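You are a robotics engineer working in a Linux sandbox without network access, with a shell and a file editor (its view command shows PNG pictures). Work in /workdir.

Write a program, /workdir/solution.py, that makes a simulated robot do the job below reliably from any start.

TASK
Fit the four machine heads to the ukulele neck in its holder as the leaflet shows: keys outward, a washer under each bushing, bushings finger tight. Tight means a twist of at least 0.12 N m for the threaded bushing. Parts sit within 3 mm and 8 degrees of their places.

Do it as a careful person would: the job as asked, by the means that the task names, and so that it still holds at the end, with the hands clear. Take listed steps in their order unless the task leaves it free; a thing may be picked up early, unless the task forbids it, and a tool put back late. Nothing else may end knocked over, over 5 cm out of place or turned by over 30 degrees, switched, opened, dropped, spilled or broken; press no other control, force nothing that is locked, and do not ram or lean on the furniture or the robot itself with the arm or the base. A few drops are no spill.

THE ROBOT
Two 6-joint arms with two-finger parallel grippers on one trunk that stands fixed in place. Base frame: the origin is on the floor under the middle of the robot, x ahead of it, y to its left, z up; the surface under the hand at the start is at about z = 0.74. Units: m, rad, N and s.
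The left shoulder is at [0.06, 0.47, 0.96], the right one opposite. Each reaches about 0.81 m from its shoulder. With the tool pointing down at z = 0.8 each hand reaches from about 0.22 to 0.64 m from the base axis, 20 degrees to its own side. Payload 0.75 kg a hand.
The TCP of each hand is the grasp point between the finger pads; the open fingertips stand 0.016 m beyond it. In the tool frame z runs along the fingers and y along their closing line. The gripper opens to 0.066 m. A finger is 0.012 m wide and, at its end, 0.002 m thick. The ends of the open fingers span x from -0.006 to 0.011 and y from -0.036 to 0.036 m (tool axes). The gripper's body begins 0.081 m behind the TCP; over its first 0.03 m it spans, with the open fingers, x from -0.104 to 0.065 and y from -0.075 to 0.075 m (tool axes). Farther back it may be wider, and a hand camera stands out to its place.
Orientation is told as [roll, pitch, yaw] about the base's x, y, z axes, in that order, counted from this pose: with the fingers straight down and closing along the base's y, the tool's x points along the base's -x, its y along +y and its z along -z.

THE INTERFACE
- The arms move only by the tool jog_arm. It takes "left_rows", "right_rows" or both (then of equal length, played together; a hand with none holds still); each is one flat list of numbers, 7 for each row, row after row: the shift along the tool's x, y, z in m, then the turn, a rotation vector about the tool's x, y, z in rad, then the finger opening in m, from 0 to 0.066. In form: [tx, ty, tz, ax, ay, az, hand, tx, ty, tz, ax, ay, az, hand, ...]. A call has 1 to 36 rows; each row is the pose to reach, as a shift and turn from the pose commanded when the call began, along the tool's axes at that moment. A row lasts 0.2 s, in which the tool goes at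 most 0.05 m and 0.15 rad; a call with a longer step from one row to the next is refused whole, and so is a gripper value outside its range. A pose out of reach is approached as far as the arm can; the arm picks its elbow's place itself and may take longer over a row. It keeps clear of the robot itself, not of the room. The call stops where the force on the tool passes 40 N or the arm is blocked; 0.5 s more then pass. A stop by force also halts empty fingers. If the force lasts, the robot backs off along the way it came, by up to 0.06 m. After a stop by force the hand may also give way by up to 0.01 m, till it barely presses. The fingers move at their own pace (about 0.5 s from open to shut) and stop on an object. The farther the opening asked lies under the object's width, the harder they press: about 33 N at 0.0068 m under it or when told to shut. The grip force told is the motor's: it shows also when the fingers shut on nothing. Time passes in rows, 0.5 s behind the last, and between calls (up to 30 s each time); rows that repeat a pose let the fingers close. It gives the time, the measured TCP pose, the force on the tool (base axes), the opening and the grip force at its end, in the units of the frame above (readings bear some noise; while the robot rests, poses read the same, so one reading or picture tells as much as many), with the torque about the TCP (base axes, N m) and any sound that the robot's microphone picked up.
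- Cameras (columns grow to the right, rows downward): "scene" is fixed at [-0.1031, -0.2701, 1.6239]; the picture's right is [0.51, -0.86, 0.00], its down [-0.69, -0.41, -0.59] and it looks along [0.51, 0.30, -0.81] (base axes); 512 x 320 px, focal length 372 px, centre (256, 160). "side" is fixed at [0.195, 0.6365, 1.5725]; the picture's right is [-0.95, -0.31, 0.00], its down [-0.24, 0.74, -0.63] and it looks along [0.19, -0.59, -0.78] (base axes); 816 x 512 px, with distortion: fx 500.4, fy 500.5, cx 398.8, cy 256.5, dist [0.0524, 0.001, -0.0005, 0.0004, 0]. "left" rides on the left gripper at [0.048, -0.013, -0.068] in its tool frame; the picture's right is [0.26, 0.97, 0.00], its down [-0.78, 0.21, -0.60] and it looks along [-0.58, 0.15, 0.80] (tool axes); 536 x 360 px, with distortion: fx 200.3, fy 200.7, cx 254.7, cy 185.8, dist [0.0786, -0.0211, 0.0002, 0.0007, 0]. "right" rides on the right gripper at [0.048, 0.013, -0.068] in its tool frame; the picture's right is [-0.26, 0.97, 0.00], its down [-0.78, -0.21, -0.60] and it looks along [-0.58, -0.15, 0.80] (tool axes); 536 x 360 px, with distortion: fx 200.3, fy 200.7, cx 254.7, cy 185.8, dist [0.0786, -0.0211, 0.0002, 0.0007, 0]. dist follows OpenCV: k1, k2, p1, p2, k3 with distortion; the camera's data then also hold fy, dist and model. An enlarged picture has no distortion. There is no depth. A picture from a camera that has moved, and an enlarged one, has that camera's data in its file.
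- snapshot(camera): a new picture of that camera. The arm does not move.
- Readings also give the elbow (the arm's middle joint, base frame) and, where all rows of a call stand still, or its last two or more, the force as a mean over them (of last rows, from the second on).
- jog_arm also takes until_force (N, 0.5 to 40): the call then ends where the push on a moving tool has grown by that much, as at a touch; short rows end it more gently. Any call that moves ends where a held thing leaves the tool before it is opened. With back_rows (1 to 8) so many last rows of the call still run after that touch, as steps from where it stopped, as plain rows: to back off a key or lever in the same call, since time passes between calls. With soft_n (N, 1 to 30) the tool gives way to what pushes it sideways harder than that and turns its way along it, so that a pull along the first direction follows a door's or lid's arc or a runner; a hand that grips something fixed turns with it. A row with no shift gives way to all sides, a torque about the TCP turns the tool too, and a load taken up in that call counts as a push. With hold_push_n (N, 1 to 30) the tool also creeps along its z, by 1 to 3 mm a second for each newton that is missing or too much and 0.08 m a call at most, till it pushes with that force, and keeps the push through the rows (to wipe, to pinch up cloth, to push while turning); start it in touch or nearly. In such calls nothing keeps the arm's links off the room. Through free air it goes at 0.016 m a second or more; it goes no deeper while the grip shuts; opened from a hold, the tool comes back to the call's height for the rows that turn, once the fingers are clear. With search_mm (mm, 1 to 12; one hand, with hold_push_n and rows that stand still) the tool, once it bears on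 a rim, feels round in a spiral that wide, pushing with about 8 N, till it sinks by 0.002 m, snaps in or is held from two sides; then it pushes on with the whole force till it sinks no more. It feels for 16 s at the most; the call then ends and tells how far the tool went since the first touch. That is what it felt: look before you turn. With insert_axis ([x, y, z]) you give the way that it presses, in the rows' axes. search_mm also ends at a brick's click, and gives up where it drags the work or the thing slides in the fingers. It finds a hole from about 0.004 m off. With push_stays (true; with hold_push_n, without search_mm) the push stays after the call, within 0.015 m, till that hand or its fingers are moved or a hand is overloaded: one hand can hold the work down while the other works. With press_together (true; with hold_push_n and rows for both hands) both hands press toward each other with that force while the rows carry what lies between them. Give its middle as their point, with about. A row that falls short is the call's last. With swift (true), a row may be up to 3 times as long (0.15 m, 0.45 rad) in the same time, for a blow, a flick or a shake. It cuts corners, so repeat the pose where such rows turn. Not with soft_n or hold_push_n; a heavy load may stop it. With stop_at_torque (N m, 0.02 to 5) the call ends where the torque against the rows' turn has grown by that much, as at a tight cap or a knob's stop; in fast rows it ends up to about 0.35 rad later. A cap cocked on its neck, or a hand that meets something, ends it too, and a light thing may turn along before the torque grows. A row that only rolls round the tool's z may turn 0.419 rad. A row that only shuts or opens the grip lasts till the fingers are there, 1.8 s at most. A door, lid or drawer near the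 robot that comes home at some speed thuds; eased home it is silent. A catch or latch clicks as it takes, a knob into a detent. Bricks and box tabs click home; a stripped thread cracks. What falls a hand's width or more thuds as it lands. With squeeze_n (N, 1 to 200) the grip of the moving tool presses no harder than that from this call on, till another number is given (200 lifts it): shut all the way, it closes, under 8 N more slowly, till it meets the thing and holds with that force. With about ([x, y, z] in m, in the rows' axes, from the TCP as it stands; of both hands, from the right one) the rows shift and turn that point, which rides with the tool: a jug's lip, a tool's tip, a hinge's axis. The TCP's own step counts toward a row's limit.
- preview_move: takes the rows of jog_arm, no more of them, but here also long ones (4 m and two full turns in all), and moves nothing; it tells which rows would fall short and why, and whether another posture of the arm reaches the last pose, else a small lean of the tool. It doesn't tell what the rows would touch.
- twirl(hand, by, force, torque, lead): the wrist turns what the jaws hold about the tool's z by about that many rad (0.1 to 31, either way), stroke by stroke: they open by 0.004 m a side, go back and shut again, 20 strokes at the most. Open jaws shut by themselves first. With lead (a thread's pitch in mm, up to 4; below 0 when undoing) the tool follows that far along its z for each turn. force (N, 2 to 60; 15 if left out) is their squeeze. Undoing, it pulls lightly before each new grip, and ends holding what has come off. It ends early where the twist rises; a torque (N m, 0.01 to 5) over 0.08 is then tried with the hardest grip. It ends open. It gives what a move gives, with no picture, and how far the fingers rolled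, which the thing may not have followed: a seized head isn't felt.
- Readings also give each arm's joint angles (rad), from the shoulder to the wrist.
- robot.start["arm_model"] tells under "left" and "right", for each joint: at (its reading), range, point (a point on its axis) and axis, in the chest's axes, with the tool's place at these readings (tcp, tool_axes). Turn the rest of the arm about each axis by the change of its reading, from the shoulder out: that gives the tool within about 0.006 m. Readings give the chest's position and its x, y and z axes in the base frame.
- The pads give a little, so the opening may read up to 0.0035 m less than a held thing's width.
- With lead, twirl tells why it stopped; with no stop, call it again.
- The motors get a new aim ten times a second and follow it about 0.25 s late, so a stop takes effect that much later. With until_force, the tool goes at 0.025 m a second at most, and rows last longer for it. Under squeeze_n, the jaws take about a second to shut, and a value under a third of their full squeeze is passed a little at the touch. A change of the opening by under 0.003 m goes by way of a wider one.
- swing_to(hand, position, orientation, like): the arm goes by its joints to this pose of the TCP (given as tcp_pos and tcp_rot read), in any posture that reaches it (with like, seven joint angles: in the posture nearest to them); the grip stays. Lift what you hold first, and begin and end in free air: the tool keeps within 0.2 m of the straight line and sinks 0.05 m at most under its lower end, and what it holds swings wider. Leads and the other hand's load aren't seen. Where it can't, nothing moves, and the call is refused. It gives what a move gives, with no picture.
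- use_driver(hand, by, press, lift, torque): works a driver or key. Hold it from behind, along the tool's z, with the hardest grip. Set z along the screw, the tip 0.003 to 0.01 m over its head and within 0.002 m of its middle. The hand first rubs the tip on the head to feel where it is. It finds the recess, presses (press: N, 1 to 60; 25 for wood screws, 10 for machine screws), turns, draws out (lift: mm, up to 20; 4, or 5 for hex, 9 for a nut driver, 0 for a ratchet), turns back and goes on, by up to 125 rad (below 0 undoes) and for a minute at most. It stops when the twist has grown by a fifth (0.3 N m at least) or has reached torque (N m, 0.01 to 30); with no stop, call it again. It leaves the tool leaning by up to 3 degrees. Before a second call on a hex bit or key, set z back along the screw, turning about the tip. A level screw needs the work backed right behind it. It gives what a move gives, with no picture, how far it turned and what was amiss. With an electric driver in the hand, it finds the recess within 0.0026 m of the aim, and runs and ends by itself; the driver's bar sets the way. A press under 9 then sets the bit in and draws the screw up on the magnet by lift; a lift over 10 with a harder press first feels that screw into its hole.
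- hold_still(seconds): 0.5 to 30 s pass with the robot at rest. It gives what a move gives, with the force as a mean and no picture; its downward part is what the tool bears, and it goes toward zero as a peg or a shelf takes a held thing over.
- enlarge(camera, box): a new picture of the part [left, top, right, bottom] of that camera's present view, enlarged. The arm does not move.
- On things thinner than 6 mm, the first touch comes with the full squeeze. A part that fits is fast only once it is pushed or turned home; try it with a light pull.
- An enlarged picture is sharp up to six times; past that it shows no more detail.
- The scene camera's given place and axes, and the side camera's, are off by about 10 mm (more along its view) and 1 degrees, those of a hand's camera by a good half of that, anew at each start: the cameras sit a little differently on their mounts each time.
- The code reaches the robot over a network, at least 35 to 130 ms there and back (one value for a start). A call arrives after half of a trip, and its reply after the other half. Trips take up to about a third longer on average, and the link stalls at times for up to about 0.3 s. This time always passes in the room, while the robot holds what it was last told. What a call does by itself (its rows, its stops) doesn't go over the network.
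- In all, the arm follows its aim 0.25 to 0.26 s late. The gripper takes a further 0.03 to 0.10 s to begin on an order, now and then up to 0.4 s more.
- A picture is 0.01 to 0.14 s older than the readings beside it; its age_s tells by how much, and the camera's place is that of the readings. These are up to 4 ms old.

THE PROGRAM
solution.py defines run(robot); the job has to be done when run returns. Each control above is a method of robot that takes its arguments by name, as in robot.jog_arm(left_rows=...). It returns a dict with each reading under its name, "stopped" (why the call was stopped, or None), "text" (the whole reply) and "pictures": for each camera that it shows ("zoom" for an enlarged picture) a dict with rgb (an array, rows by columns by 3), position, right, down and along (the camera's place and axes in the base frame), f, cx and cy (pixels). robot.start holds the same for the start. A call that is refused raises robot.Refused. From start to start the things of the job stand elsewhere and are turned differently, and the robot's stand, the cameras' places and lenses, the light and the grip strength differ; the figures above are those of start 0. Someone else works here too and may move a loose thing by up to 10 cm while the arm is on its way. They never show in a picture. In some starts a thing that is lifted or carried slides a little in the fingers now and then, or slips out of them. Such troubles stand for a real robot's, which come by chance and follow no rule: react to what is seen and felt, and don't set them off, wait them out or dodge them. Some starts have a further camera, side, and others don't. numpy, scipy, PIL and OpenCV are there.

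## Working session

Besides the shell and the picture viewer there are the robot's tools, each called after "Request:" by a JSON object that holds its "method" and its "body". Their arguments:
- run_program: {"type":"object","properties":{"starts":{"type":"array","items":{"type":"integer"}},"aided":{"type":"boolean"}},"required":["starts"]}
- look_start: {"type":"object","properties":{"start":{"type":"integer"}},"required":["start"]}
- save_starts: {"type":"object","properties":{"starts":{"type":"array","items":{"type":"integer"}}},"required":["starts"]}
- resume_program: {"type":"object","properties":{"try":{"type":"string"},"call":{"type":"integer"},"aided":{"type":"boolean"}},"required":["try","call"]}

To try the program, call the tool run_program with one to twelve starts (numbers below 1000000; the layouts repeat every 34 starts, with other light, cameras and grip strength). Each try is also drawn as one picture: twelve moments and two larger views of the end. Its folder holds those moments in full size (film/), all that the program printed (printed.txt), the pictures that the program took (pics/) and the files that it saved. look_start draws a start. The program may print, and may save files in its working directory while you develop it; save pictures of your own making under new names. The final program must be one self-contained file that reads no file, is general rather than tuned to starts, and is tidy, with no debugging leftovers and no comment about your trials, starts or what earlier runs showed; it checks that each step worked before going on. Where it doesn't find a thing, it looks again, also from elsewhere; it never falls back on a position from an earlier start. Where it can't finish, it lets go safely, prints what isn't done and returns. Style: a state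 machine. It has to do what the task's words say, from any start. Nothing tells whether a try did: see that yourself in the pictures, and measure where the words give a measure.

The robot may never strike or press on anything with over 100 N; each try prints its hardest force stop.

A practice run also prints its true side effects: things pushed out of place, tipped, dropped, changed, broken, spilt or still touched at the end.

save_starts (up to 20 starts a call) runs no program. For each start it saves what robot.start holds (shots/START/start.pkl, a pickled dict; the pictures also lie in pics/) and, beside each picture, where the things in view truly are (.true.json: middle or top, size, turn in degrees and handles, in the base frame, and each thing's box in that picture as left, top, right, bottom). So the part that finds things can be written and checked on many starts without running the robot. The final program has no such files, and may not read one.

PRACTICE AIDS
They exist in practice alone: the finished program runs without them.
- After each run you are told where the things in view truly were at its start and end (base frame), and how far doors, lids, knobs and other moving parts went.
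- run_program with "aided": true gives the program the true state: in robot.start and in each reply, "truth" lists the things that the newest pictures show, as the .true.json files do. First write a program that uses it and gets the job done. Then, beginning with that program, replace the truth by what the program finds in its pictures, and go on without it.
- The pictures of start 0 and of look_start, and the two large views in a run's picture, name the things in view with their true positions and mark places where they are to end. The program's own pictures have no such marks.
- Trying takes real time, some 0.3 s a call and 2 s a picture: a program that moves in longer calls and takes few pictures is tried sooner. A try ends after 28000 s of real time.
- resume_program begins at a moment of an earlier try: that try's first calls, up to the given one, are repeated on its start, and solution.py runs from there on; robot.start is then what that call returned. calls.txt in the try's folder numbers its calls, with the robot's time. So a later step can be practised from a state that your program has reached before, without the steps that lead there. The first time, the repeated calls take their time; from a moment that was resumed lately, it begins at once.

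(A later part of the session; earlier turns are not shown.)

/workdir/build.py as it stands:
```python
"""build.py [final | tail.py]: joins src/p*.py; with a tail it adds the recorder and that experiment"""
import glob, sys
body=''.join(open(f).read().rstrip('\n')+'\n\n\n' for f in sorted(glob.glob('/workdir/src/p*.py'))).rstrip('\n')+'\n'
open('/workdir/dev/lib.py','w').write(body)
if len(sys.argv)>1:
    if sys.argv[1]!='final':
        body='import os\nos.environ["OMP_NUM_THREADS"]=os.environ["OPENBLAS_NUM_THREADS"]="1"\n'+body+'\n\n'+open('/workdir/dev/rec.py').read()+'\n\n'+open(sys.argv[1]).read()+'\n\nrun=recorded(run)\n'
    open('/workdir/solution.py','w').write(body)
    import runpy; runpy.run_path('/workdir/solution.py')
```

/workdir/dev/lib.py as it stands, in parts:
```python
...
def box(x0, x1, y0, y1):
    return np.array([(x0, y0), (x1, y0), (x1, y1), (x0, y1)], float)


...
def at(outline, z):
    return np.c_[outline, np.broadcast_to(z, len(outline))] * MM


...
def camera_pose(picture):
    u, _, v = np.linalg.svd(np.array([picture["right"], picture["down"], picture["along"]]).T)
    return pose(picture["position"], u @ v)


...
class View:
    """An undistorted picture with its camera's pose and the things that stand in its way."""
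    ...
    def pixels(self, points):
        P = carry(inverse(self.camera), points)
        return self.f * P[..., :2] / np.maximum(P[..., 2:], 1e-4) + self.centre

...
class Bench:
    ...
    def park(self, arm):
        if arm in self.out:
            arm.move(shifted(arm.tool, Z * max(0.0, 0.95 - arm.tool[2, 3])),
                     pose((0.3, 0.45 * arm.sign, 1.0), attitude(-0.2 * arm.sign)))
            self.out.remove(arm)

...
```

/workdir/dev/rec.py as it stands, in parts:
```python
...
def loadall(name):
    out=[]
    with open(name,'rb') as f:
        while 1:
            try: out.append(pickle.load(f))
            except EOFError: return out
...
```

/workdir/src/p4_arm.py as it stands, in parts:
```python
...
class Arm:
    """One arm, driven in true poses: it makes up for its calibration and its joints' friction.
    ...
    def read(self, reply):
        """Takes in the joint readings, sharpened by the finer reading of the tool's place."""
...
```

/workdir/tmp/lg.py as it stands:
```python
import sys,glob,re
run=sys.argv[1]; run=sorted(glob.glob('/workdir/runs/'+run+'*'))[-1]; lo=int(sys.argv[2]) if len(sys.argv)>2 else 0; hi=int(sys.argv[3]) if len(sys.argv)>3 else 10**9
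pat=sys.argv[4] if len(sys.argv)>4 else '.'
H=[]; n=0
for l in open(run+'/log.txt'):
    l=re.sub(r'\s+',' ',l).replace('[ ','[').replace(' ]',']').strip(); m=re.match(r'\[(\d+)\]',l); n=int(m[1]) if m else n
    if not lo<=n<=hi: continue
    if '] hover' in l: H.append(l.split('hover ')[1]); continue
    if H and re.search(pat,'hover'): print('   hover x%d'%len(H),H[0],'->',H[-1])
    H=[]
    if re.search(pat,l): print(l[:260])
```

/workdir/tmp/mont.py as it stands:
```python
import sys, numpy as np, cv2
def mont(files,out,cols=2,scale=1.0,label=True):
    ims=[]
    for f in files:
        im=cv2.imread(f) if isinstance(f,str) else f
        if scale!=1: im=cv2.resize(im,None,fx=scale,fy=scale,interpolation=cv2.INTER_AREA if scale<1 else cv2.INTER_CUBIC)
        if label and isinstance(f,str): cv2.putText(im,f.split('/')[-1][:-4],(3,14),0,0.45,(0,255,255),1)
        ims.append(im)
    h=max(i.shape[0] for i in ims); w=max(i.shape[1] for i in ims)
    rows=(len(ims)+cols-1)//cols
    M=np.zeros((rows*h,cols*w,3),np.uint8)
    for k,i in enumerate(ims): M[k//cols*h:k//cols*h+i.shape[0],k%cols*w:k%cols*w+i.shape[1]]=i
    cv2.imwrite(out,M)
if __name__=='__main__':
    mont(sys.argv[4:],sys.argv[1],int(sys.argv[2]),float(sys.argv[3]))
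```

```bash
cd /workdir && python3 tmp/lg.py 026 0 999 'STROKE|HEX|stopp|Err|end' | cut -c1-200
```

```text
[4] STROKE 0 start [-0.66 0.09 0.58] end [0.21 0.03 0.64] yaw -29.9 gap 16.4 0.06 [-9.0, -12.5, 1.2] 16.1
[6] HEX 0.77 [0.08 -0.01 -0.14] above seat 5.94 yaw -30.0
[10] STROKE 1 start [-0.04 -0.87 -0.8] end [-0.41 0.07 -0.75] yaw -29.5 gap 16.8 0.01 [1.7, 5.0, 6.8] 12.4
[13] STROKE 2 start [0.55 -1.05 -0.61] end [-1.02 -0.66 -0.74] yaw -29.6 gap 16.4 0.03 [-9.8, -13.2, 1.3] 16.0
[15] STROKE 3 start [-0.61 -0.5 -0.4] end [-0.36 0.11 -0.63] yaw -29.9 gap 16.4 0.04 [-7.3, -10.1, 1.4] 13.0
[17] HEX 0.74 [-0.01 -0.34 -0.46] above seat 5.48 yaw -29.8
[18] STROKE 4 start [0.73 -0.12 0.65] end [0.59 -0.58 0.25] yaw -30.0 gap 16.4 0.02 [-9.3, -13.1, 1.0] 12.4
[20] STROKE 5 start [-0.71 0.52 -0.7] end [0.32 0.15 -0.47] yaw -29.8 gap 16.8 0.03 [-8.7, -12.5, 0.7] 12.8
[22] STROKE 6 start [-0.49 -0.05 0.56] end [0.63 -0.04 0.75] yaw -30.0 gap 16.4 0.04 [-8.5, -13.1, 1.9] 12.8
[24] HEX 0.69 [-0.04 -0.24 -0.58] above seat 4.90 yaw -29.6
[25] STROKE 7 start [0.75 -0.43 0.75] end [0.6 -0.21 0.44] yaw -30.0 gap 16.8 0.05 [-10.3, -15.2, 2.1] 12.5
[27] STROKE 8 start [0.22 0.63 -0.23] end [0.27 -0.11 -0.52] yaw -29.9 gap 16.8 0.04 [-2.1, -4.1, 1.0] 13.0
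[29] STROKE 9 start [-0.87 -0.03 0.03] end [0.01 -0.4 -0.19] yaw -29.8 gap 16.8 0.03 [-8.9, -13.4, 1.2] 12.4
[31] HEX 0.66 [-0.22 -0.38 -0.85] above seat 4.05 yaw -29.5
[32] STROKE 10 start [0.44 -0.01 0.7] end [0.23 -0.47 0.34] yaw -29.8 gap 16.8 0.05 [-9.2, -11.9, 1.0] 11.9
[34] STROKE 11 start [-0.07 -0.23 0.9] end [0.08 -0.1 0.57] yaw -29.4 gap 16.4 0.05 [-10.9, -14.5, 3.3] 12.9
[36] STROKE 12 start [0.26 0.18 -0.27] end [0.31 -0.37 -0.27] yaw -30.1 gap 16.4 0.02 [-8.3, -12.2, 1.1] 16.1
[38] HEX 0.69 [-0.2 -0.21 -0.2] above seat 3.86 yaw -29.9
[39] STROKE 13 start [-0.42 0.62 0.26] end [-0.01 -0.19 0.14] yaw -29.9 gap 16.4 0.08 [-7.9, -12.6, 0.6] 13.0
[41] STROKE 14 start [0.09 -0.85 -0.29] end [-0.37 -0.23 -0.45] yaw -29.8 gap 16.8 0.03 [-10.1, -13.7, 0.3] 12.4
[43] STROKE 15 start [0.38 0.13 0.3] end [0.23 -0.05 -0.24] yaw -29.8 gap 16.4 0.02 [-10.3, -13.0, 1.8] 16.0
[45] HEX 0.69 [-0.11 -0.24 -0.45] above seat 3.41 yaw -29.4
[46] STROKE 16 start [0.43 -0.38 -0.06] end [-0.18 -0.32 -0.2] yaw -29.7 gap 16.8 0.09 [-9.7, -12.4, 0.7] 12.7
[48] STROKE 17 start [-0.2 0.58 0.25] end [0.48 -0.24 -0.02] yaw -29.9 gap 16.4 0.04 [-9.2, -12.1, 1.0] 15.7
[50] STROKE 18 start [-0.48 -0.14 -0.16] end [0.69 -0.21 -0.48] yaw -30.2 gap 16.4 0.03 [-10.4, -12.4, 0.5] 12.4
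[52] HEX 0.73 [-0.06 -0.39 -0.75] above seat 2.66 yaw 29.8
[53] STROKE 19 start [0.29 -0.15 0.31] end [0.17 -0.3 0.25] yaw -30.0 gap 16.4 0.05 [-9.9, -13.8, 1.7] 12.9
[55] STROKE 20 start [-0.1 0.77 0.69] end [0.55 -0.19 0.32] yaw -29.9 gap 16.4 0.06 [-7.6, -10.6, 0.7] 12.3
[57] STROKE 21 start [0.14 -1.04 -0.22] end [-0.48 -0.37 -0.34] yaw -29.5 gap 16.8 0.06 [-11.5, -15.5, 1.5] 11.6
[59] HEX 0.71 [-0.09 -0.08 -0.2] above seat 2.45 yaw -29.6
[61] STROKE 22 start [-0.38 0.86 -0.38] end [0.5 -0.43 -1.05] yaw -29.8 gap 16.4 0.0 [-8.2, -12.6, 0.2] 16.0
[65] STROKE 23 start [0.82 0. 0.69] end [0.58 0.23 0.43] yaw -29.8 gap 16.4 0.07 [-8.4, -13.1, 2.3] 12.6
[67] STROKE 24 start [0.53 0.45 -0.53] end [0.39 -0.41 -0.74] yaw -29.9 gap 16.4 0.04 [-6.8, -10.4, 0.2] 12.5
[69] HEX 0.72 [-0.22 -0.33 -0.69] above seat 1.77 yaw -29.9
[70] STROKE 25 start [-1.07 0.17 0.41] end [0.64 -0.07 1.24] yaw -29.8 gap 16.4 0.06 [-9.5, -13.7, 1.6] 12.7
[72] STROKE 26 start [0.76 0.47 0.88] end [0.64 -0.31 0.5] yaw -29.8 gap 16.4 0.04 [-8.8, -12.5, 1.5] 12.6
[74] STROKE 27 start [0.45 -0.64 -0.42] end [0.26 -0.81 -0.55] yaw -29.7 gap 16.8 0.01 [-7.7, -12.2, -0.5] 12.6
[76] HEX 0.74 [-0.14 -0.65 -0.34] above seat 1.42 yaw -29.6
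[77] STROKE 28 start [-0.78 -0.38 0.23] end [0.74 0.42 0.6] yaw -29.7 gap 16.4 0.04 [-9.7, -12.7, 2.0] 16.2
[79] STROKE 29 start [0.19 -0.24 0.55] end [0.76 -0.06 -0.03] yaw -29.9 gap 16.4 0.04 [-8.5, -12.6, 3.1] 13.0
[81] STROKE 30 start [-0.53 0.94 -0.68] end [0.73 -0.27 -0.59] yaw -30.0 gap 16.4 0.03 [-9.3, -13.5, 1.6] 12.2
[83] HEX 0.74 [-0.13 -0.46 -0.62] above seat 0.80 yaw 29.8
[86] STROKE 31 start [-0.11 -0.11 -0.61] end [0.36 -0.21 -0.29] yaw -29.9 gap 16.4 0.03 [-7.3, -10.2, 2.3] 12.9
[88] STROKE 32 start [0.71 0.21 -0.37] end [0.91 -0.32 -0.23] yaw -29.9 gap 16.4 0.04 [-8.1, -12.9, 0.7] 12.8
[90] STROKE 33 start [-0.43 0.29 -0.05] end [0.31 -0.04 -0.18] yaw -30.1 gap 16.4 0.02 [-9.8, -13.2, 2.5] 16.3
[92] HEX 0.69 [-0.16 -0.27 -0.46] above seat 0.35 yaw 29.8
[93] STROKE 34 start [0.27 0.33 0.59] end [0.22 -0.64 0.24] yaw -29.8 gap 16.4 0.04 [-8.2, -11.8, 0.4] 12.6
[95] STROKE 35 start [-0.38 -0.76 0.19] end [-0.58 -0.32 0.27] yaw -29.7 gap 16.4 0.09 [-11.1, -14.7, 3.1] 12.9
[97] STROKE 36 start [0.23 -0.22 -0.4] end [0.29 -0.04 0.3] yaw -28.6 gap 17.2 0.24 [-8.8, -13.2, 2.4] 14.8
[99] HEX 0.72 [-0.2 -0.16 -0.56] above seat -0.22 yaw -24.7
[101] STROKE 37 start [0.7 -0.45 -0.09] end [2.01 0.3 0.71] yaw -30.7 gap 16.8 -0.07 [-8.7, -12.8, 1.9] 14.8
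[103] STROKE 38 start [1.05 0.26 -0.44] end [0.66 -0.36 0.81] yaw -30.8 gap 17.2 -0.04 [-8.3, -11.0, 0.0] 15.5
[107] STROKE 39 start [0.82 -0.08 0.21] end [1.43 -0.13 0.84] yaw -30.6 gap 17.2 -0.02 [-8.1, -10.9, -0.1] 14.8
[109] HEX 0.72 [-0.08 -0.16 -0.03] above seat -0.24 yaw 22.6
[110] STROKE 40 start [0.77 0.65 -0.41] end [0.13 -0.2 0.78] yaw -30.2 gap 17.5 0.0 [-9.3, -13.8, 2.1] 12.3
[112] STROKE 41 start [0.92 -0.57 0.28] end [0.13 -0.18 0.78] yaw -30.3 gap 17.5 0.0 [-10.0, -13.1, 3.1] 12.4
[116] STROKE 42 start [0.34 0.38 -0.32] end [2.19 -0.04 0.88] yaw -30.7 gap 17.2 -0.06 [-9.2, -13.4, 2.5] 16.1
[118] HEX 0.67 [0.08 -0.39 0.23] above seat -0.02 yaw 20.3
[119] STROKE 43 start [0.92 0.19 0.15] end [-0.12 -0.52 0.74] yaw -29.9 gap 17.5 0.01 [-9.3, -12.3, 2.3] 13.4
[121] STROKE 44 start [-0.17 0.24 -0.14] end [0.75 -0.14 0.54] yaw -30.4 gap 17.9 -0.13 [-4.1, -5.8, 4.8] 13.0
[122] end; real 884 cpu 3
```

```bash
cd /workdir; grep -h "end; real" runs/01[4-9]*/log.txt runs/02*/log.txt; for r in runs/014* runs/016* runs/020*; do tail -1 $r/calls.txt; done; sed -n 450,462p runs/026_start0/calls.txt; nproc; python3 - <<'EOF'
exec(open('dev/dv.py').read())
L=loadall('runs/026_start0/rec.pkl'); np.set_printoptions(precision=4)
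for n in (15,16,97,101): print(len(L[n][1]['right_rows'])//7, '\n'.join(l for l in L[n][2]['text'].split('\n') if not l.startswith(('left','chest','right_tcp','right_j','right_el'))))
EOF
cd runs/026_start0; python3 ../../tmp/mont.py ../../tmp/m.png 3 0.7 v006_hex.jpg v099_hex.jpg v118_hex.jpg
```

```text
[114] end; real 132 cpu 7
[105] end; real 128 cpu 6
[104] end; real 118 cpu 6
[169] end; real 69 cpu 1
[109] end; real 157 cpu 1
[109] end; real 153 cpu 1
[137] end; real 50 cpu 1
[176] end; real 135 cpu 10
[124] end; real 204 cpu 3
[337] end; real 318 cpu 29
[191] end; real 24 cpu 1
[46] end; real 6 cpu 0
[136] end; real 143 cpu 25
[79] end; real 75 cpu 3
[2] end; real 2 cpu 0
[122] end; real 884 cpu 3
114 227.0 s enlarge
105 226.1 s enlarge
104 205.7 s enlarge
109 368.2 s jog_arm
109 371.4 s jog_arm
366 471.1 s enlarge
450 590.4 s jog_arm
451 595.4 s jog_arm
452 600.0 s jog_arm
453 600.0 s enlarge
454 605.2 s jog_arm
455 609.8 s jog_arm
456 614.8 s jog_arm
457 619.3 s jog_arm
458 624.3 s jog_arm
459 628.9 s jog_arm
460 628.9 s enlarge
461 634.7 s jog_arm
462 639.1 s jog_arm
2
19 time: 595.4
right_force: [-7.3, -10.1, 1.4]
right_torque: [0.19, 0.08, 0.04]
right_finger_gap: 0.0164
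right_grasp_force: 13.0
right joints allow a turn about the tool's z of: [2.269, -3.665]
19 time: 600.0
right_force: [-9.3, -11.4, 0.9]
right_torque: [0.06, -0.17, 0.03]
right_finger_gap: 0.0277
right_grasp_force: 0.1
right joints allow a turn about the tool's z of: [3.491, -2.443]
19 time: 926.2
right_force: [-8.8, -13.2, 2.4]
right_torque: [0.16, 0.01, 0.24]
right_finger_gap: 0.0172
right_grasp_force: 14.8
right joints allow a turn about the tool's z of: [2.269, -3.665]
19 time: 939.3
right_force: [-8.7, -12.8, 1.9]
right_torque: [0.25, -0.04, -0.07]
right_finger_gap: 0.0168
right_grasp_force: 14.8
right joints allow a turn about the tool's z of: [2.269, -3.665]
```

View /workdir/tmp/m.png

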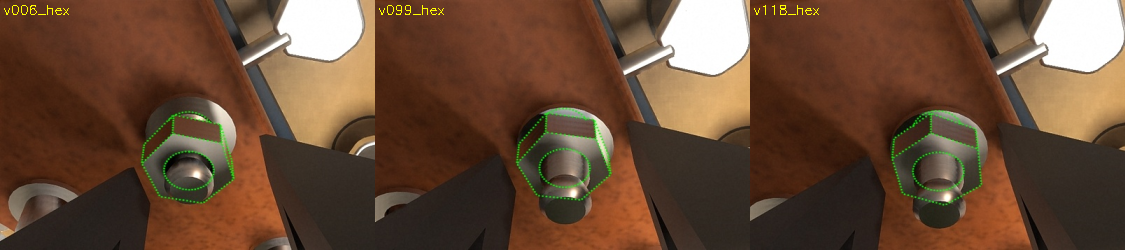

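```bash
cd /workdir && cat > dev/e11.py <<'EOF'
exec(open('/workdir/dev/ex2.py').read())
def run(robot):
    arms=[Arm(robot,s) for s in('left','right')]
    for a in arms: park(a)
    for name in ('scene','side'):
        if name not in robot.start['pictures']: continue
        p=robot.start['pictures'][name]; v=View(p,camera_pose(p)); size=v.size.astype(float)
        def shot(pts):
            px=np.clip(v.pixels(pts),0,size); half=size/2*np.clip((np.ptp(px,axis=0)/size).max(),1/6,1); mid=np.clip((px.min(0)+px.max(0))/2,half,size-half)
            robot.enlarge(camera=name,box=[int(round(u)) for u in (*(mid-half),*(mid+half))])
        shot(at(box(180,800,-400,450),740)); shot(np.vstack([at(box(500,900,-200,550),z) for z in (740,1010)]))
        for x in (180,380,580):
            for y in (-400,-200,0,200): shot(np.vstack([at(box(x-15,x+215,y-15,y+215),z) for z in (740,790)]))
EOF
python3 build.py dev/e11.py
```

```text
(no output)
```

Request:
{"method": "run_program", "body": {"starts": [2,3,4,5,10,12,15,16,41,42,47,52], "aided": true}}

```text
start 2: the program ran to its end; ended at 9 s after 30 calls; force stops 0; side effects: none; picture: runs/027_start2/film.png
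truly, at the start (base frame, m): machine head middle [0.451, -0.13, 0.765], turned 7.0 degrees; machine head middle [0.498, -0.22, 0.765], turned 65.0 degrees; machine head middle [0.562, -0.096, 0.765], turned 85.0 degrees; machine head middle [0.379, -0.238, 0.765], turned 92.0 degrees; bass ukulele neck middle [0.279, 0.185, 0.754], turned -80.0 degrees; washer middle [0.249, -0.141, 0.759], turned -93.0 degrees; washer middle [0.247, -0.186, 0.759], turned -93.0 degrees; washer middle [0.244, -0.231, 0.759], turned -93.0 degrees; washer middle [0.242, -0.276, 0.759], turned -93.0 degrees; threaded bushing middle [0.281, -0.273, 0.757], turned -123.0 degrees; threaded bushing middle [0.449, -0.315, 0.747], turned 50.0 degrees; threaded bushing middle [0.247, -0.076, 0.747], turned 57.0 degrees; threaded bushing middle [0.62, -0.233, 0.747], turned 100.0 degrees; washer board middle [0.27, -0.21, 0.749], turned -93.0 degrees; leaflet middle [0.7, 0.16, 0.873], turned -90.0 degrees
truly, at the end (base frame, m): machine head middle [0.451, -0.13, 0.765], turned 7.0 degrees; machine head middle [0.498, -0.22, 0.765], turned 65.0 degrees; machine head middle [0.562, -0.096, 0.765], turned 85.0 degrees; machine head middle [0.379, -0.238, 0.765], turned 92.0 degrees; bass ukulele neck middle [0.279, 0.185, 0.754], turned -80.0 degrees; washer middle [0.249, -0.141, 0.759], turned -93.0 degrees; washer middle [0.247, -0.186, 0.759], turned -93.0 degrees; washer middle [0.244, -0.231, 0.759], turned -93.0 degrees; washer middle [0.242, -0.276, 0.759], turned -93.0 degrees; threaded bushing middle [0.281, -0.273, 0.757], turned -123.0 degrees; threaded bushing middle [0.449, -0.315, 0.747], turned 50.0 degrees; threaded bushing middle [0.247, -0.076, 0.747], turned 57.0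 degrees; threaded bushing middle [0.62, -0.233, 0.747], turned 100.0 degrees; control knob middle [0.28, 0.5, 0.758], turned -90.0 degrees; control knob middle [0.35, 0.5, 0.758], turned -90.0 degrees; knob board middle [0.315, 0.535, 0.748], turned -90.0 degrees

start 3: the program ran to its end; ended at 10 s after 30 calls; force stops 0; side effects: none; picture: runs/027_start3/film.png
truly, at the start (base frame, m): machine head middle [0.395, -0.065, 0.765], turned 102.0 degrees; machine head middle [0.56, -0.092, 0.765], turned 151.0 degrees; machine head middle [0.457, -0.135, 0.765], turned 111.0 degrees; machine head middle [0.419, -0.217, 0.765], turned 43.0 degrees; bass ukulele neck middle [0.267, 0.272, 0.754], turned -83.0 degrees; washer middle [0.265, -0.083, 0.759], turned -90.0 degrees; washer middle [0.265, -0.128, 0.759], turned -90.0 degrees; washer middle [0.265, -0.173, 0.759], turned -90.0 degrees; washer middle [0.265, -0.218, 0.759], turned -90.0 degrees; threaded bushing middle [0.391, -0.124, 0.749], turned -108.0 degrees; threaded bushing middle [0.503, -0.059, 0.747], turned -141.0 degrees; threaded bushing middle [0.21, -0.13, 0.747], turned -22.0 degrees; threaded bushing middle [0.498, -0.228, 0.747], turned 106.0 degrees; washer board middle [0.29, -0.15, 0.749], turned -90.0 degrees; leaflet middle [0.733, 0.086, 0.873], turned -98.0 degrees
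truly, at the end (base frame, m): machine head middle [0.395, -0.065, 0.765], turned 102.0 degrees; machine head middle [0.56, -0.092, 0.765], turned 151.0 degrees; machine head middle [0.457, -0.135, 0.765], turned 111.0 degrees; machine head middle [0.419, -0.217, 0.765], turned 43.0 degrees; bass ukulele neck middle [0.267, 0.272, 0.754], turned -83.0 degrees; washer middle [0.265, -0.083, 0.759], turned -90.0 degrees; washer middle [0.265, -0.128, 0.759], turned -90.0 degrees; washer middle [0.265, -0.173, 0.759], turned -90.0 degrees; washer middle [0.265, -0.218, 0.759], turned -90.0 degrees; threaded bushing middle [0.391, -0.124, 0.749], turned -108.0 degrees; threaded bushing middle [0.503, -0.059, 0.747], turned -141.0 degrees; threaded bushing middle [0.21, -0.13, 0.747], turned -22.0 degrees; threaded bushing middle [0.498, -0.228, 0.747], turned 106.0 degrees; control knob middle [0.28, 0.55, 0.758], turned -90.0 degrees; control knob middle [0.35, 0.55, 0.758], turned -90.0 degrees; knob board middle [0.315, 0.585, 0.748], turned -90.0 degrees

start 4: the program ran to its end; ended at 9 s after 30 calls; force stops 0; side effects: none; picture: runs/027_start4/film.png
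truly, at the start (base frame, m): machine head middle [0.471, -0.087, 0.765], turned -32.0 degrees; machine head middle [0.652, -0.115, 0.765], turned -52.0 degrees; machine head middle [0.202, 0.054, 0.765], turned -176.0 degrees; machine head middle [0.551, -0.13, 0.765], turned 23.0 degrees; bass ukulele neck middle [0.309, 0.264, 0.754], turned -99.0 degrees; washer middle [0.265, -0.083, 0.759], turned -90.0 degrees; washer middle [0.265, -0.128, 0.759], turned -90.0 degrees; washer middle [0.265, -0.173, 0.759], turned -90.0 degrees; washer middle [0.265, -0.218, 0.759], turned -90.0 degrees; threaded bushing middle [0.248, 0.002, 0.747], turned 178.0 degrees; threaded bushing middle [0.432, -0.046, 0.747], turned 109.0 degrees; threaded bushing middle [0.397, -0.088, 0.747], turned 89.0 degrees; threaded bushing middle [0.335, -0.007, 0.747], turned 103.0 degrees; washer board middle [0.29, -0.15, 0.749], turned -90.0 degrees; leaflet middle [0.709, 0.209, 0.873], turned -106.0 degrees; control knob middle [0.35, 0.55, 0.758], turned -90.0 degrees
truly, at the end (base frame, m): machine head middle [0.471, -0.087, 0.765], turned -32.0 degrees; machine head middle [0.652, -0.115, 0.765], turned -52.0 degrees; machine head middle [0.202, 0.054, 0.765], turned -176.0 degrees; machine head middle [0.551, -0.13, 0.765], turned 23.0 degrees; bass ukulele neck middle [0.309, 0.264, 0.754], turned -99.0 degrees; washer middle [0.265, -0.083, 0.759], turned -90.0 degrees; washer middle [0.265, -0.128, 0.759], turned -90.0 degrees; washer middle [0.265, -0.173, 0.759], turned -90.0 degrees; washer middle [0.265, -0.218, 0.759], turned -90.0 degrees; threaded bushing middle [0.248, 0.002, 0.747], turned 178.0 degrees; threaded bushing middle [0.432, -0.046, 0.747], turned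 109.0 degrees; threaded bushing middle [0.397, -0.088, 0.747], turned 89.0 degrees; threaded bushing middle [0.335, -0.007, 0.747], turned 103.0 degrees; control knob middle [0.28, 0.55, 0.758], turned -90.0 degrees; control knob middle [0.35, 0.55, 0.758], turned -90.0 degrees; knob board middle [0.315, 0.585, 0.748], turned -90.0 degrees

start 5: the program ran to its end; ended at 8 s after 30 calls; force stops 0; side effects: none; picture: runs/027_start5/film.png
truly, at the start (base frame, m): machine head middle [0.535, -0.098, 0.765], turned 104.0 degrees; machine head middle [0.615, -0.158, 0.765], turned 104.0 degrees; machine head middle [0.57, -0.268, 0.765], turned 161.0 degrees; machine head middle [0.692, -0.273, 0.765], turned -133.0 degrees; bass ukulele neck middle [0.393, 0.143, 0.754], turned -92.0 degrees; washer middle [0.365, -0.133, 0.759], turned -90.0 degrees; washer middle [0.365, -0.178, 0.759], turned -90.0 degrees; washer middle [0.365, -0.223, 0.759], turned -90.0 degrees; washer middle [0.365, -0.268, 0.759], turned -90.0 degrees; threaded bushing middle [0.512, -0.16, 0.747], turned -171.0 degrees; threaded bushing middle [0.625, -0.217, 0.747], turned -72.0 degrees; threaded bushing middle [0.678, -0.144, 0.747], turned -168.0 degrees; threaded bushing middle [0.298, -0.22, 0.747], turned -52.0 degrees; washer board middle [0.39, -0.2, 0.749], turned -90.0 degrees
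truly, at the end (base frame, m): machine head middle [0.535, -0.098, 0.765], turned 104.0 degrees; machine head middle [0.615, -0.158, 0.765], turned 104.0 degrees; machine head middle [0.57, -0.268, 0.765], turned 161.0 degrees; machine head middle [0.692, -0.273, 0.765], turned -133.0 degrees; bass ukulele neck middle [0.393, 0.143, 0.754], turned -92.0 degrees; washer middle [0.365, -0.133, 0.759], turned -90.0 degrees; washer middle [0.365, -0.178, 0.759], turned -90.0 degrees; washer middle [0.365, -0.223, 0.759], turned -90.0 degrees; washer middle [0.365, -0.268, 0.759], turned -90.0 degrees; threaded bushing middle [0.512, -0.16, 0.747], turned -171.0 degrees; threaded bushing middle [0.625, -0.217, 0.747], turned -72.0 degrees; threaded bushing middle [0.678, -0.144, 0.747], turned -168.0 degrees; threaded bushing middle [0.298, -0.22, 0.747], turned -52.0 degrees; control knob middle [0.38, 0.5, 0.758], turned -90.0 degrees; switch tip middle [0.38, 0.57, 0.759], turned -90.0 degrees; control knob middle [0.45, 0.5, 0.758], turned -90.0 degrees

start 10: the program ran to its end; ended at 8 s after 30 calls; force stops 0; side effects: none; picture: runs/027_start10/film.png
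truly, at the start (base frame, m): machine head middle [0.413, -0.132, 0.765], turned 84.0 degrees; machine head middle [0.585, -0.235, 0.765], turned 88.0 degrees; machine head middle [0.419, -0.221, 0.765], turned -87.0 degrees; machine head middle [0.565, -0.086, 0.765], turned -16.0 degrees; bass ukulele neck middle [0.245, 0.16, 0.754], turned -88.0 degrees; washer middle [0.282, -0.143, 0.759], turned -90.0 degrees; washer middle [0.282, -0.188, 0.759], turned -90.0 degrees; washer middle [0.281, -0.233, 0.759], turned -90.0 degrees; washer middle [0.281, -0.278, 0.759], turned -90.0 degrees; threaded bushing middle [0.499, -0.105, 0.747], turned -144.0 degrees; threaded bushing middle [0.209, -0.128, 0.747], turned 55.0 degrees; threaded bushing middle [0.617, -0.148, 0.747], turned 115.0 degrees; threaded bushing middle [0.507, -0.164, 0.747], turned 92.0 degrees; washer board middle [0.306, -0.211, 0.749], turned -90.0 degrees; leaflet middle [0.722, 0.146, 0.873], turned -88.0 degrees
truly, at the end (base frame, m): machine head middle [0.413, -0.132, 0.765], turned 84.0 degrees; machine head middle [0.585, -0.235, 0.765], turned 88.0 degrees; machine head middle [0.419, -0.221, 0.765], turned -87.0 degrees; machine head middle [0.565, -0.086, 0.765], turned -16.0 degrees; bass ukulele neck middle [0.245, 0.16, 0.754], turned -88.0 degrees; washer middle [0.282, -0.143, 0.759], turned -90.0 degrees; washer middle [0.282, -0.188, 0.759], turned -90.0 degrees; washer middle [0.281, -0.233, 0.759], turned -90.0 degrees; washer middle [0.281, -0.278, 0.759], turned -90.0 degrees; threaded bushing middle [0.499, -0.105, 0.747], turned -144.0 degrees; threaded bushing middle [0.209, -0.128, 0.747], turned 55.0 degrees; threaded bushing middle [0.617, -0.148, 0.747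], turned 115.0 degrees; threaded bushing middle [0.507, -0.164, 0.747], turned 92.0 degrees; control knob middle [0.28, 0.5, 0.758], turned -90.0 degrees; control knob middle [0.35, 0.5, 0.758], turned -90.0 degrees; knob board middle [0.315, 0.535, 0.748], turned -90.0 degrees

start 12: the program ran to its end; ended at 10 s after 30 calls; force stops 0; side effects: none; picture: runs/027_start12/film.png
truly, at the start (base frame, m): machine head middle [0.451, -0.11, 0.765], turned 2.0 degrees; machine head middle [0.618, -0.002, 0.765], turned 69.0 degrees; machine head middle [0.484, -0.012, 0.765], turned -164.0 degrees; machine head middle [0.531, -0.08, 0.765], turned 99.0 degrees; bass ukulele neck middle [0.306, 0.3, 0.754], turned -90.0 degrees; washer middle [0.315, -0.033, 0.759], turned -90.0 degrees; washer middle [0.315, -0.078, 0.759], turned -90.0 degrees; washer middle [0.315, -0.123, 0.759], turned -90.0 degrees; washer middle [0.315, -0.168, 0.759], turned -90.0 degrees; threaded bushing middle [0.26, -0.141, 0.747], turned -137.0 degrees; threaded bushing middle [0.274, 0.046, 0.747], turned -18.0 degrees; threaded bushing middle [0.363, -0.205, 0.747], turned -106.0 degrees; threaded bushing middle [0.408, 0.072, 0.747], turned 93.0 degrees; washer board middle [0.34, -0.1, 0.749], turned -90.0 degrees
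truly, at the end (base frame, m): machine head middle [0.451, -0.11, 0.765], turned 2.0 degrees; machine head middle [0.618, -0.002, 0.765], turned 69.0 degrees; machine head middle [0.484, -0.012, 0.765], turned -164.0 degrees; machine head middle [0.531, -0.08, 0.765], turned 99.0 degrees; bass ukulele neck middle [0.306, 0.3, 0.754], turned -90.0 degrees; washer middle [0.315, -0.033, 0.759], turned -90.0 degrees; washer middle [0.315, -0.078, 0.759], turned -90.0 degrees; washer middle [0.315, -0.123, 0.759], turned -90.0 degrees; washer middle [0.315, -0.168, 0.759], turned -90.0 degrees; threaded bushing middle [0.26, -0.141, 0.747], turned -137.0 degrees; threaded bushing middle [0.274, 0.046, 0.747], turned -18.0 degrees; threaded bushing middle [0.363, -0.205, 0.747], turned -106.0 degrees; threaded bushing middle [0.408, 0.072, 0.747], turned 93.0 degrees; control knob middle [0.33, 0.6, 0.758], turned -90.0 degrees; control knob middle [0.4, 0.6, 0.758], turned -90.0 degrees; knob board middle [0.365, 0.635, 0.748], turned -90.0 degrees

start 15: the program ran to its end; ended at 9 s after 30 calls; force stops 0; side effects: none; picture: runs/027_start15/film.png
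truly, at the start (base frame, m): machine head middle [0.496, -0.059, 0.765], turned 126.0 degrees; machine head middle [0.617, -0.064, 0.765], turned -58.0 degrees; machine head middle [0.462, -0.164, 0.765], turned -64.0 degrees; machine head middle [0.595, -0.147, 0.765], turned 112.0 degrees; bass ukulele neck middle [0.347, 0.258, 0.754], turned -87.0 degrees; washer middle [0.315, -0.083, 0.759], turned -90.0 degrees; washer middle [0.315, -0.128, 0.759], turned -90.0 degrees; washer middle [0.315, -0.173, 0.759], turned -90.0 degrees; washer middle [0.315, -0.218, 0.759], turned -90.0 degrees; threaded bushing middle [0.545, -0.231, 0.747], turned -118.0 degrees; threaded bushing middle [0.423, -0.058, 0.747], turned -137.0 degrees; threaded bushing middle [0.471, -0.253, 0.747], turned -77.0 degrees; threaded bushing middle [0.425, -0.213, 0.747], turned 115.0 degrees; washer board middle [0.34, -0.15, 0.749], turned -90.0 degrees
truly, at the end (base frame, m): machine head middle [0.496, -0.059, 0.765], turned 126.0 degrees; machine head middle [0.617, -0.064, 0.765], turned -58.0 degrees; machine head middle [0.462, -0.164, 0.765], turned -64.0 degrees; machine head middle [0.595, -0.147, 0.765], turned 112.0 degrees; bass ukulele neck middle [0.347, 0.258, 0.754], turned -87.0 degrees; washer middle [0.315, -0.083, 0.759], turned -90.0 degrees; washer middle [0.315, -0.128, 0.759], turned -90.0 degrees; washer middle [0.315, -0.173, 0.759], turned -90.0 degrees; washer middle [0.315, -0.218, 0.759], turned -90.0 degrees; threaded bushing middle [0.545, -0.231, 0.747], turned -118.0 degrees; threaded bushing middle [0.423, -0.058, 0.747], turned -137.0 degrees; threaded bushing middle [0.471, -0.253, 0.747], turned -77.0 degrees; threaded bushing middle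 [0.425, -0.213, 0.747], turned 115.0 degrees; control knob middle [0.33, 0.55, 0.758], turned -90.0 degrees; control knob middle [0.4, 0.55, 0.758], turned -90.0 degrees; switch tip middle [0.33, 0.62, 0.759], turned -90.0 degrees

start 16: the program ran to its end; ended at 8 s after 30 calls; force stops 0; side effects: none; picture: runs/027_start16/film.png
truly, at the start (base frame, m): machine head middle [0.49, -0.242, 0.765], turned 25.0 degrees; machine head middle [0.507, -0.155, 0.765], turned -176.0 degrees; machine head middle [0.442, -0.32, 0.765], turned 130.0 degrees; machine head middle [0.7, -0.191, 0.765], turned 33.0 degrees; bass ukulele neck middle [0.347, 0.102, 0.754], turned -88.0 degrees; washer middle [0.315, -0.183, 0.759], turned -90.0 degrees; washer middle [0.315, -0.228, 0.759], turned -90.0 degrees; washer middle [0.315, -0.273, 0.759], turned -90.0 degrees; washer middle [0.315, -0.318, 0.759], turned -90.0 degrees; threaded bushing middle [0.253, -0.099, 0.747], turned 15.0 degrees; threaded bushing middle [0.742, -0.261, 0.747], turned 165.0 degrees; threaded bushing middle [0.508, -0.334, 0.747], turned 42.0 degrees; threaded bushing middle [0.432, -0.162, 0.747], turned 114.0 degrees; washer board middle [0.34, -0.25, 0.749], turned -90.0 degrees; leaflet middle [0.766, 0.077, 0.873], turned -92.0 degrees
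truly, at the end (base frame, m): machine head middle [0.49, -0.242, 0.765], turned 25.0 degrees; machine head middle [0.507, -0.155, 0.765], turned -176.0 degrees; machine head middle [0.442, -0.32, 0.765], turned 130.0 degrees; machine head middle [0.7, -0.191, 0.765], turned 33.0 degrees; bass ukulele neck middle [0.347, 0.102, 0.754], turned -88.0 degrees; washer middle [0.315, -0.183, 0.759], turned -90.0 degrees; washer middle [0.315, -0.228, 0.759], turned -90.0 degrees; washer middle [0.315, -0.273, 0.759], turned -90.0 degrees; washer middle [0.315, -0.318, 0.759], turned -90.0 degrees; threaded bushing middle [0.253, -0.099, 0.747], turned 15.0 degrees; threaded bushing middle [0.742, -0.261, 0.747], turned 165.0 degrees; threaded bushing middle [0.508, -0.334, 0.747], turned 42.0 degrees; threaded bushing middle [0.432, -0.162, 0.747], turned 114.0 degrees; control knob middle [0.33, 0.45, 0.758], turned -90.0 degrees; control knob middle [0.4, 0.45, 0.758], turned -90.0 degrees; knob board middle [0.365, 0.485, 0.748], turned -90.0 degrees

start 41: the program ran to its end; ended at 10 s after 30 calls; force stops 0; side effects: none; picture: runs/027_start41/film.png
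truly, at the start (base frame, m): machine head middle [0.438, -0.044, 0.765], turned -106.0 degrees; machine head middle [0.616, -0.132, 0.765], turned 129.0 degrees; machine head middle [0.393, 0.011, 0.765], turned -94.0 degrees; machine head middle [0.477, -0.139, 0.765], turned -64.0 degrees; bass ukulele neck middle [0.285, 0.326, 0.754], turned -93.0 degrees; washer middle [0.24, -0.033, 0.759], turned -82.0 degrees; washer middle [0.246, -0.078, 0.759], turned -82.0 degrees; washer middle [0.252, -0.122, 0.759], turned -82.0 degrees; washer middle [0.259, -0.167, 0.759], turned -82.0 degrees; threaded bushing middle [0.364, 0.19, 0.747], turned 7.0 degrees; threaded bushing middle [0.304, 0.038, 0.747], turned -93.0 degrees; threaded bushing middle [0.495, 0.005, 0.747], turned 174.0 degrees; threaded bushing middle [0.414, -0.097, 0.747], turned -65.0 degrees; washer board middle [0.274, -0.096, 0.749], turned -82.0 degrees
truly, at the end (base frame, m): machine head middle [0.438, -0.044, 0.765], turned -106.0 degrees; machine head middle [0.616, -0.132, 0.765], turned 129.0 degrees; machine head middle [0.393, 0.011, 0.765], turned -94.0 degrees; machine head middle [0.477, -0.139, 0.765], turned -64.0 degrees; bass ukulele neck middle [0.285, 0.326, 0.754], turned -93.0 degrees; washer middle [0.24, -0.033, 0.759], turned -82.0 degrees; washer middle [0.246, -0.078, 0.759], turned -82.0 degrees; washer middle [0.252, -0.122, 0.759], turned -82.0 degrees; washer middle [0.259, -0.167, 0.759], turned -82.0 degrees; threaded bushing middle [0.364, 0.19, 0.747], turned 7.0 degrees; threaded bushing middle [0.304, 0.038, 0.747], turned -93.0 degrees; threaded bushing middle [0.495, 0.005, 0.747], turned 174.0 degrees; threaded bushing middle [0.414, -0.097,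 0.747], turned -65.0 degrees; control knob middle [0.28, 0.6, 0.758], turned -90.0 degrees; control knob middle [0.35, 0.6, 0.758], turned -90.0 degrees; knob board middle [0.315, 0.635, 0.748], turned -90.0 degrees

start 42: the program ran to its end; ended at 8 s after 30 calls; force stops 0; side effects: none; picture: runs/027_start42/film.png
truly, at the start (base frame, m): machine head middle [0.443, -0.037, 0.765], turned -131.0 degrees; machine head middle [0.628, -0.05, 0.765], turned -19.0 degrees; machine head middle [0.495, -0.131, 0.765], turned -56.0 degrees; machine head middle [0.512, -0.195, 0.765], turned 93.0 degrees; bass ukulele neck middle [0.33, 0.229, 0.754], turned -95.0 degrees; washer middle [0.31, -0.106, 0.759], turned -89.0 degrees; washer middle [0.311, -0.151, 0.759], turned -89.0 degrees; washer middle [0.311, -0.196, 0.759], turned -89.0 degrees; washer middle [0.312, -0.241, 0.759], turned -89.0 degrees; threaded bushing middle [0.61, -0.22, 0.747], turned -61.0 degrees; threaded bushing middle [0.564, -0.053, 0.747], turned -11.0 degrees; threaded bushing middle [0.528, -0.037, 0.747], turned 81.0 degrees; threaded bushing middle [0.423, -0.211, 0.747], turned 5.0 degrees; washer board middle [0.336, -0.173, 0.749], turned -89.0 degrees; leaflet middle [0.78, 0.092, 0.873], turned -86.0 degrees
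truly, at the end (base frame, m): machine head middle [0.443, -0.037, 0.765], turned -131.0 degrees; machine head middle [0.628, -0.05, 0.765], turned -19.0 degrees; machine head middle [0.495, -0.131, 0.765], turned -56.0 degrees; machine head middle [0.512, -0.195, 0.765], turned 93.0 degrees; bass ukulele neck middle [0.33, 0.229, 0.754], turned -95.0 degrees; washer middle [0.31, -0.106, 0.759], turned -89.0 degrees; washer middle [0.311, -0.151, 0.759], turned -89.0 degrees; washer middle [0.311, -0.196, 0.759], turned -89.0 degrees; washer middle [0.312, -0.241, 0.759], turned -89.0 degrees; threaded bushing middle [0.61, -0.22, 0.747], turned -61.0 degrees; threaded bushing middle [0.564, -0.053, 0.747], turned -11.0 degrees; threaded bushing middle [0.528, -0.037, 0.747], turned 81.0 degrees; threaded bushing middle [0.423, -0.211, 0.747], turned 5.0 degrees; control knob middle [0.33, 0.55, 0.758], turned -90.0 degrees; control knob middle [0.4, 0.55, 0.758], turned -90.0 degrees; knob board middle [0.365, 0.585, 0.748], turned -90.0 degrees

start 47: the program ran to its end; ended at 7 s after 30 calls; force stops 0; side effects: none; picture: runs/027_start47/film.png
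truly, at the start (base frame, m): machine head middle [0.413, -0.126, 0.765], turned -108.0 degrees; machine head middle [0.523, -0.104, 0.765], turned 126.0 degrees; machine head middle [0.613, -0.266, 0.765], turned -83.0 degrees; machine head middle [0.611, -0.188, 0.765], turned -63.0 degrees; bass ukulele neck middle [0.302, 0.153, 0.754], turned -91.0 degrees; washer middle [0.249, -0.117, 0.759], turned -86.0 degrees; washer middle [0.252, -0.162, 0.759], turned -86.0 degrees; washer middle [0.255, -0.207, 0.759], turned -86.0 degrees; washer middle [0.258, -0.252, 0.759], turned -86.0 degrees; threaded bushing middle [0.377, -0.076, 0.747], turned 73.0 degrees; threaded bushing middle [0.489, -0.201, 0.747], turned -27.0 degrees; threaded bushing middle [0.214, -0.039, 0.747], turned 137.0 degrees; threaded bushing middle [0.426, -0.261, 0.747], turned 91.0 degrees; washer board middle [0.279, -0.183, 0.749], turned -86.0 degrees; leaflet middle [0.661, 0.178, 0.873], turned -86.0 degrees
truly, at the end (base frame, m): machine head middle [0.413, -0.126, 0.765], turned -108.0 degrees; machine head middle [0.523, -0.104, 0.765], turned 126.0 degrees; machine head middle [0.613, -0.266, 0.765], turned -83.0 degrees; machine head middle [0.611, -0.188, 0.765], turned -63.0 degrees; bass ukulele neck middle [0.302, 0.153, 0.754], turned -91.0 degrees; washer middle [0.249, -0.117, 0.759], turned -86.0 degrees; washer middle [0.252, -0.162, 0.759], turned -86.0 degrees; washer middle [0.255, -0.207, 0.759], turned -86.0 degrees; washer middle [0.258, -0.252, 0.759], turned -86.0 degrees; threaded bushing middle [0.377, -0.076, 0.747], turned 73.0 degrees; threaded bushing middle [0.489, -0.201, 0.747], turned -27.0 degrees; threaded bushing middle [0.214, -0.039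, 0.747], turned 137.0 degrees; threaded bushing middle [0.426, -0.261, 0.747], turned 91.0 degrees; control knob middle [0.28, 0.5, 0.758], turned -90.0 degrees; control knob middle [0.35, 0.5, 0.758], turned -90.0 degrees; knob board middle [0.315, 0.535, 0.748], turned -90.0 degrees

start 52: the program ran to its end; ended at 8 s after 30 calls; force stops 0; side effects: none; picture: runs/027_start52/film.png
truly, at the start (base frame, m): machine head middle [0.524, -0.194, 0.765], turned 118.0 degrees; machine head middle [0.615, -0.108, 0.765], turned -10.0 degrees; machine head middle [0.568, -0.006, 0.765], turned -78.0 degrees; machine head middle [0.447, -0.129, 0.765], turned 153.0 degrees; bass ukulele neck middle [0.331, 0.296, 0.754], turned -82.0 degrees; washer middle [0.296, -0.028, 0.759], turned -80.0 degrees; washer middle [0.304, -0.072, 0.759], turned -80.0 degrees; washer middle [0.312, -0.117, 0.759], turned -80.0 degrees; washer middle [0.319, -0.161, 0.759], turned -80.0 degrees; threaded bushing middle [0.45, -0.02, 0.747], turned -108.0 degrees; threaded bushing middle [0.566, -0.059, 0.747], turned 118.0 degrees; threaded bushing middle [0.461, -0.06, 0.747], turned 144.0 degrees; threaded bushing middle [0.261, 0.041, 0.747], turned -83.0 degrees; washer board middle [0.333, -0.09, 0.749], turned -80.0 degrees; leaflet middle [0.742, 0.158, 0.873], turned -87.0 degrees
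truly, at the end (base frame, m): machine head middle [0.524, -0.194, 0.765], turned 118.0 degrees; machine head middle [0.615, -0.108, 0.765], turned -10.0 degrees; machine head middle [0.568, -0.006, 0.765], turned -78.0 degrees; machine head middle [0.447, -0.129, 0.765], turned 153.0 degrees; bass ukulele neck middle [0.331, 0.296, 0.754], turned -82.0 degrees; washer middle [0.296, -0.028, 0.759], turned -80.0 degrees; washer middle [0.304, -0.072, 0.759], turned -80.0 degrees; washer middle [0.312, -0.117, 0.759], turned -80.0 degrees; washer middle [0.319, -0.161, 0.759], turned -80.0 degrees; threaded bushing middle [0.45, -0.02, 0.747], turned -108.0 degrees; threaded bushing middle [0.566, -0.059, 0.747], turned 118.0 degrees; threaded bushing middle [0.461, -0.06, 0.747], turned 144.0 degrees; threaded bushing middle [0.261, 0.041, 0.747], turned -83.0 degrees; control knob middle [0.33, 0.6, 0.758], turned -90.0 degrees; control knob middle [0.4, 0.6, 0.758], turned -90.0 degrees; knob board middle [0.365, 0.635, 0.748], turned -90.0 degrees
```

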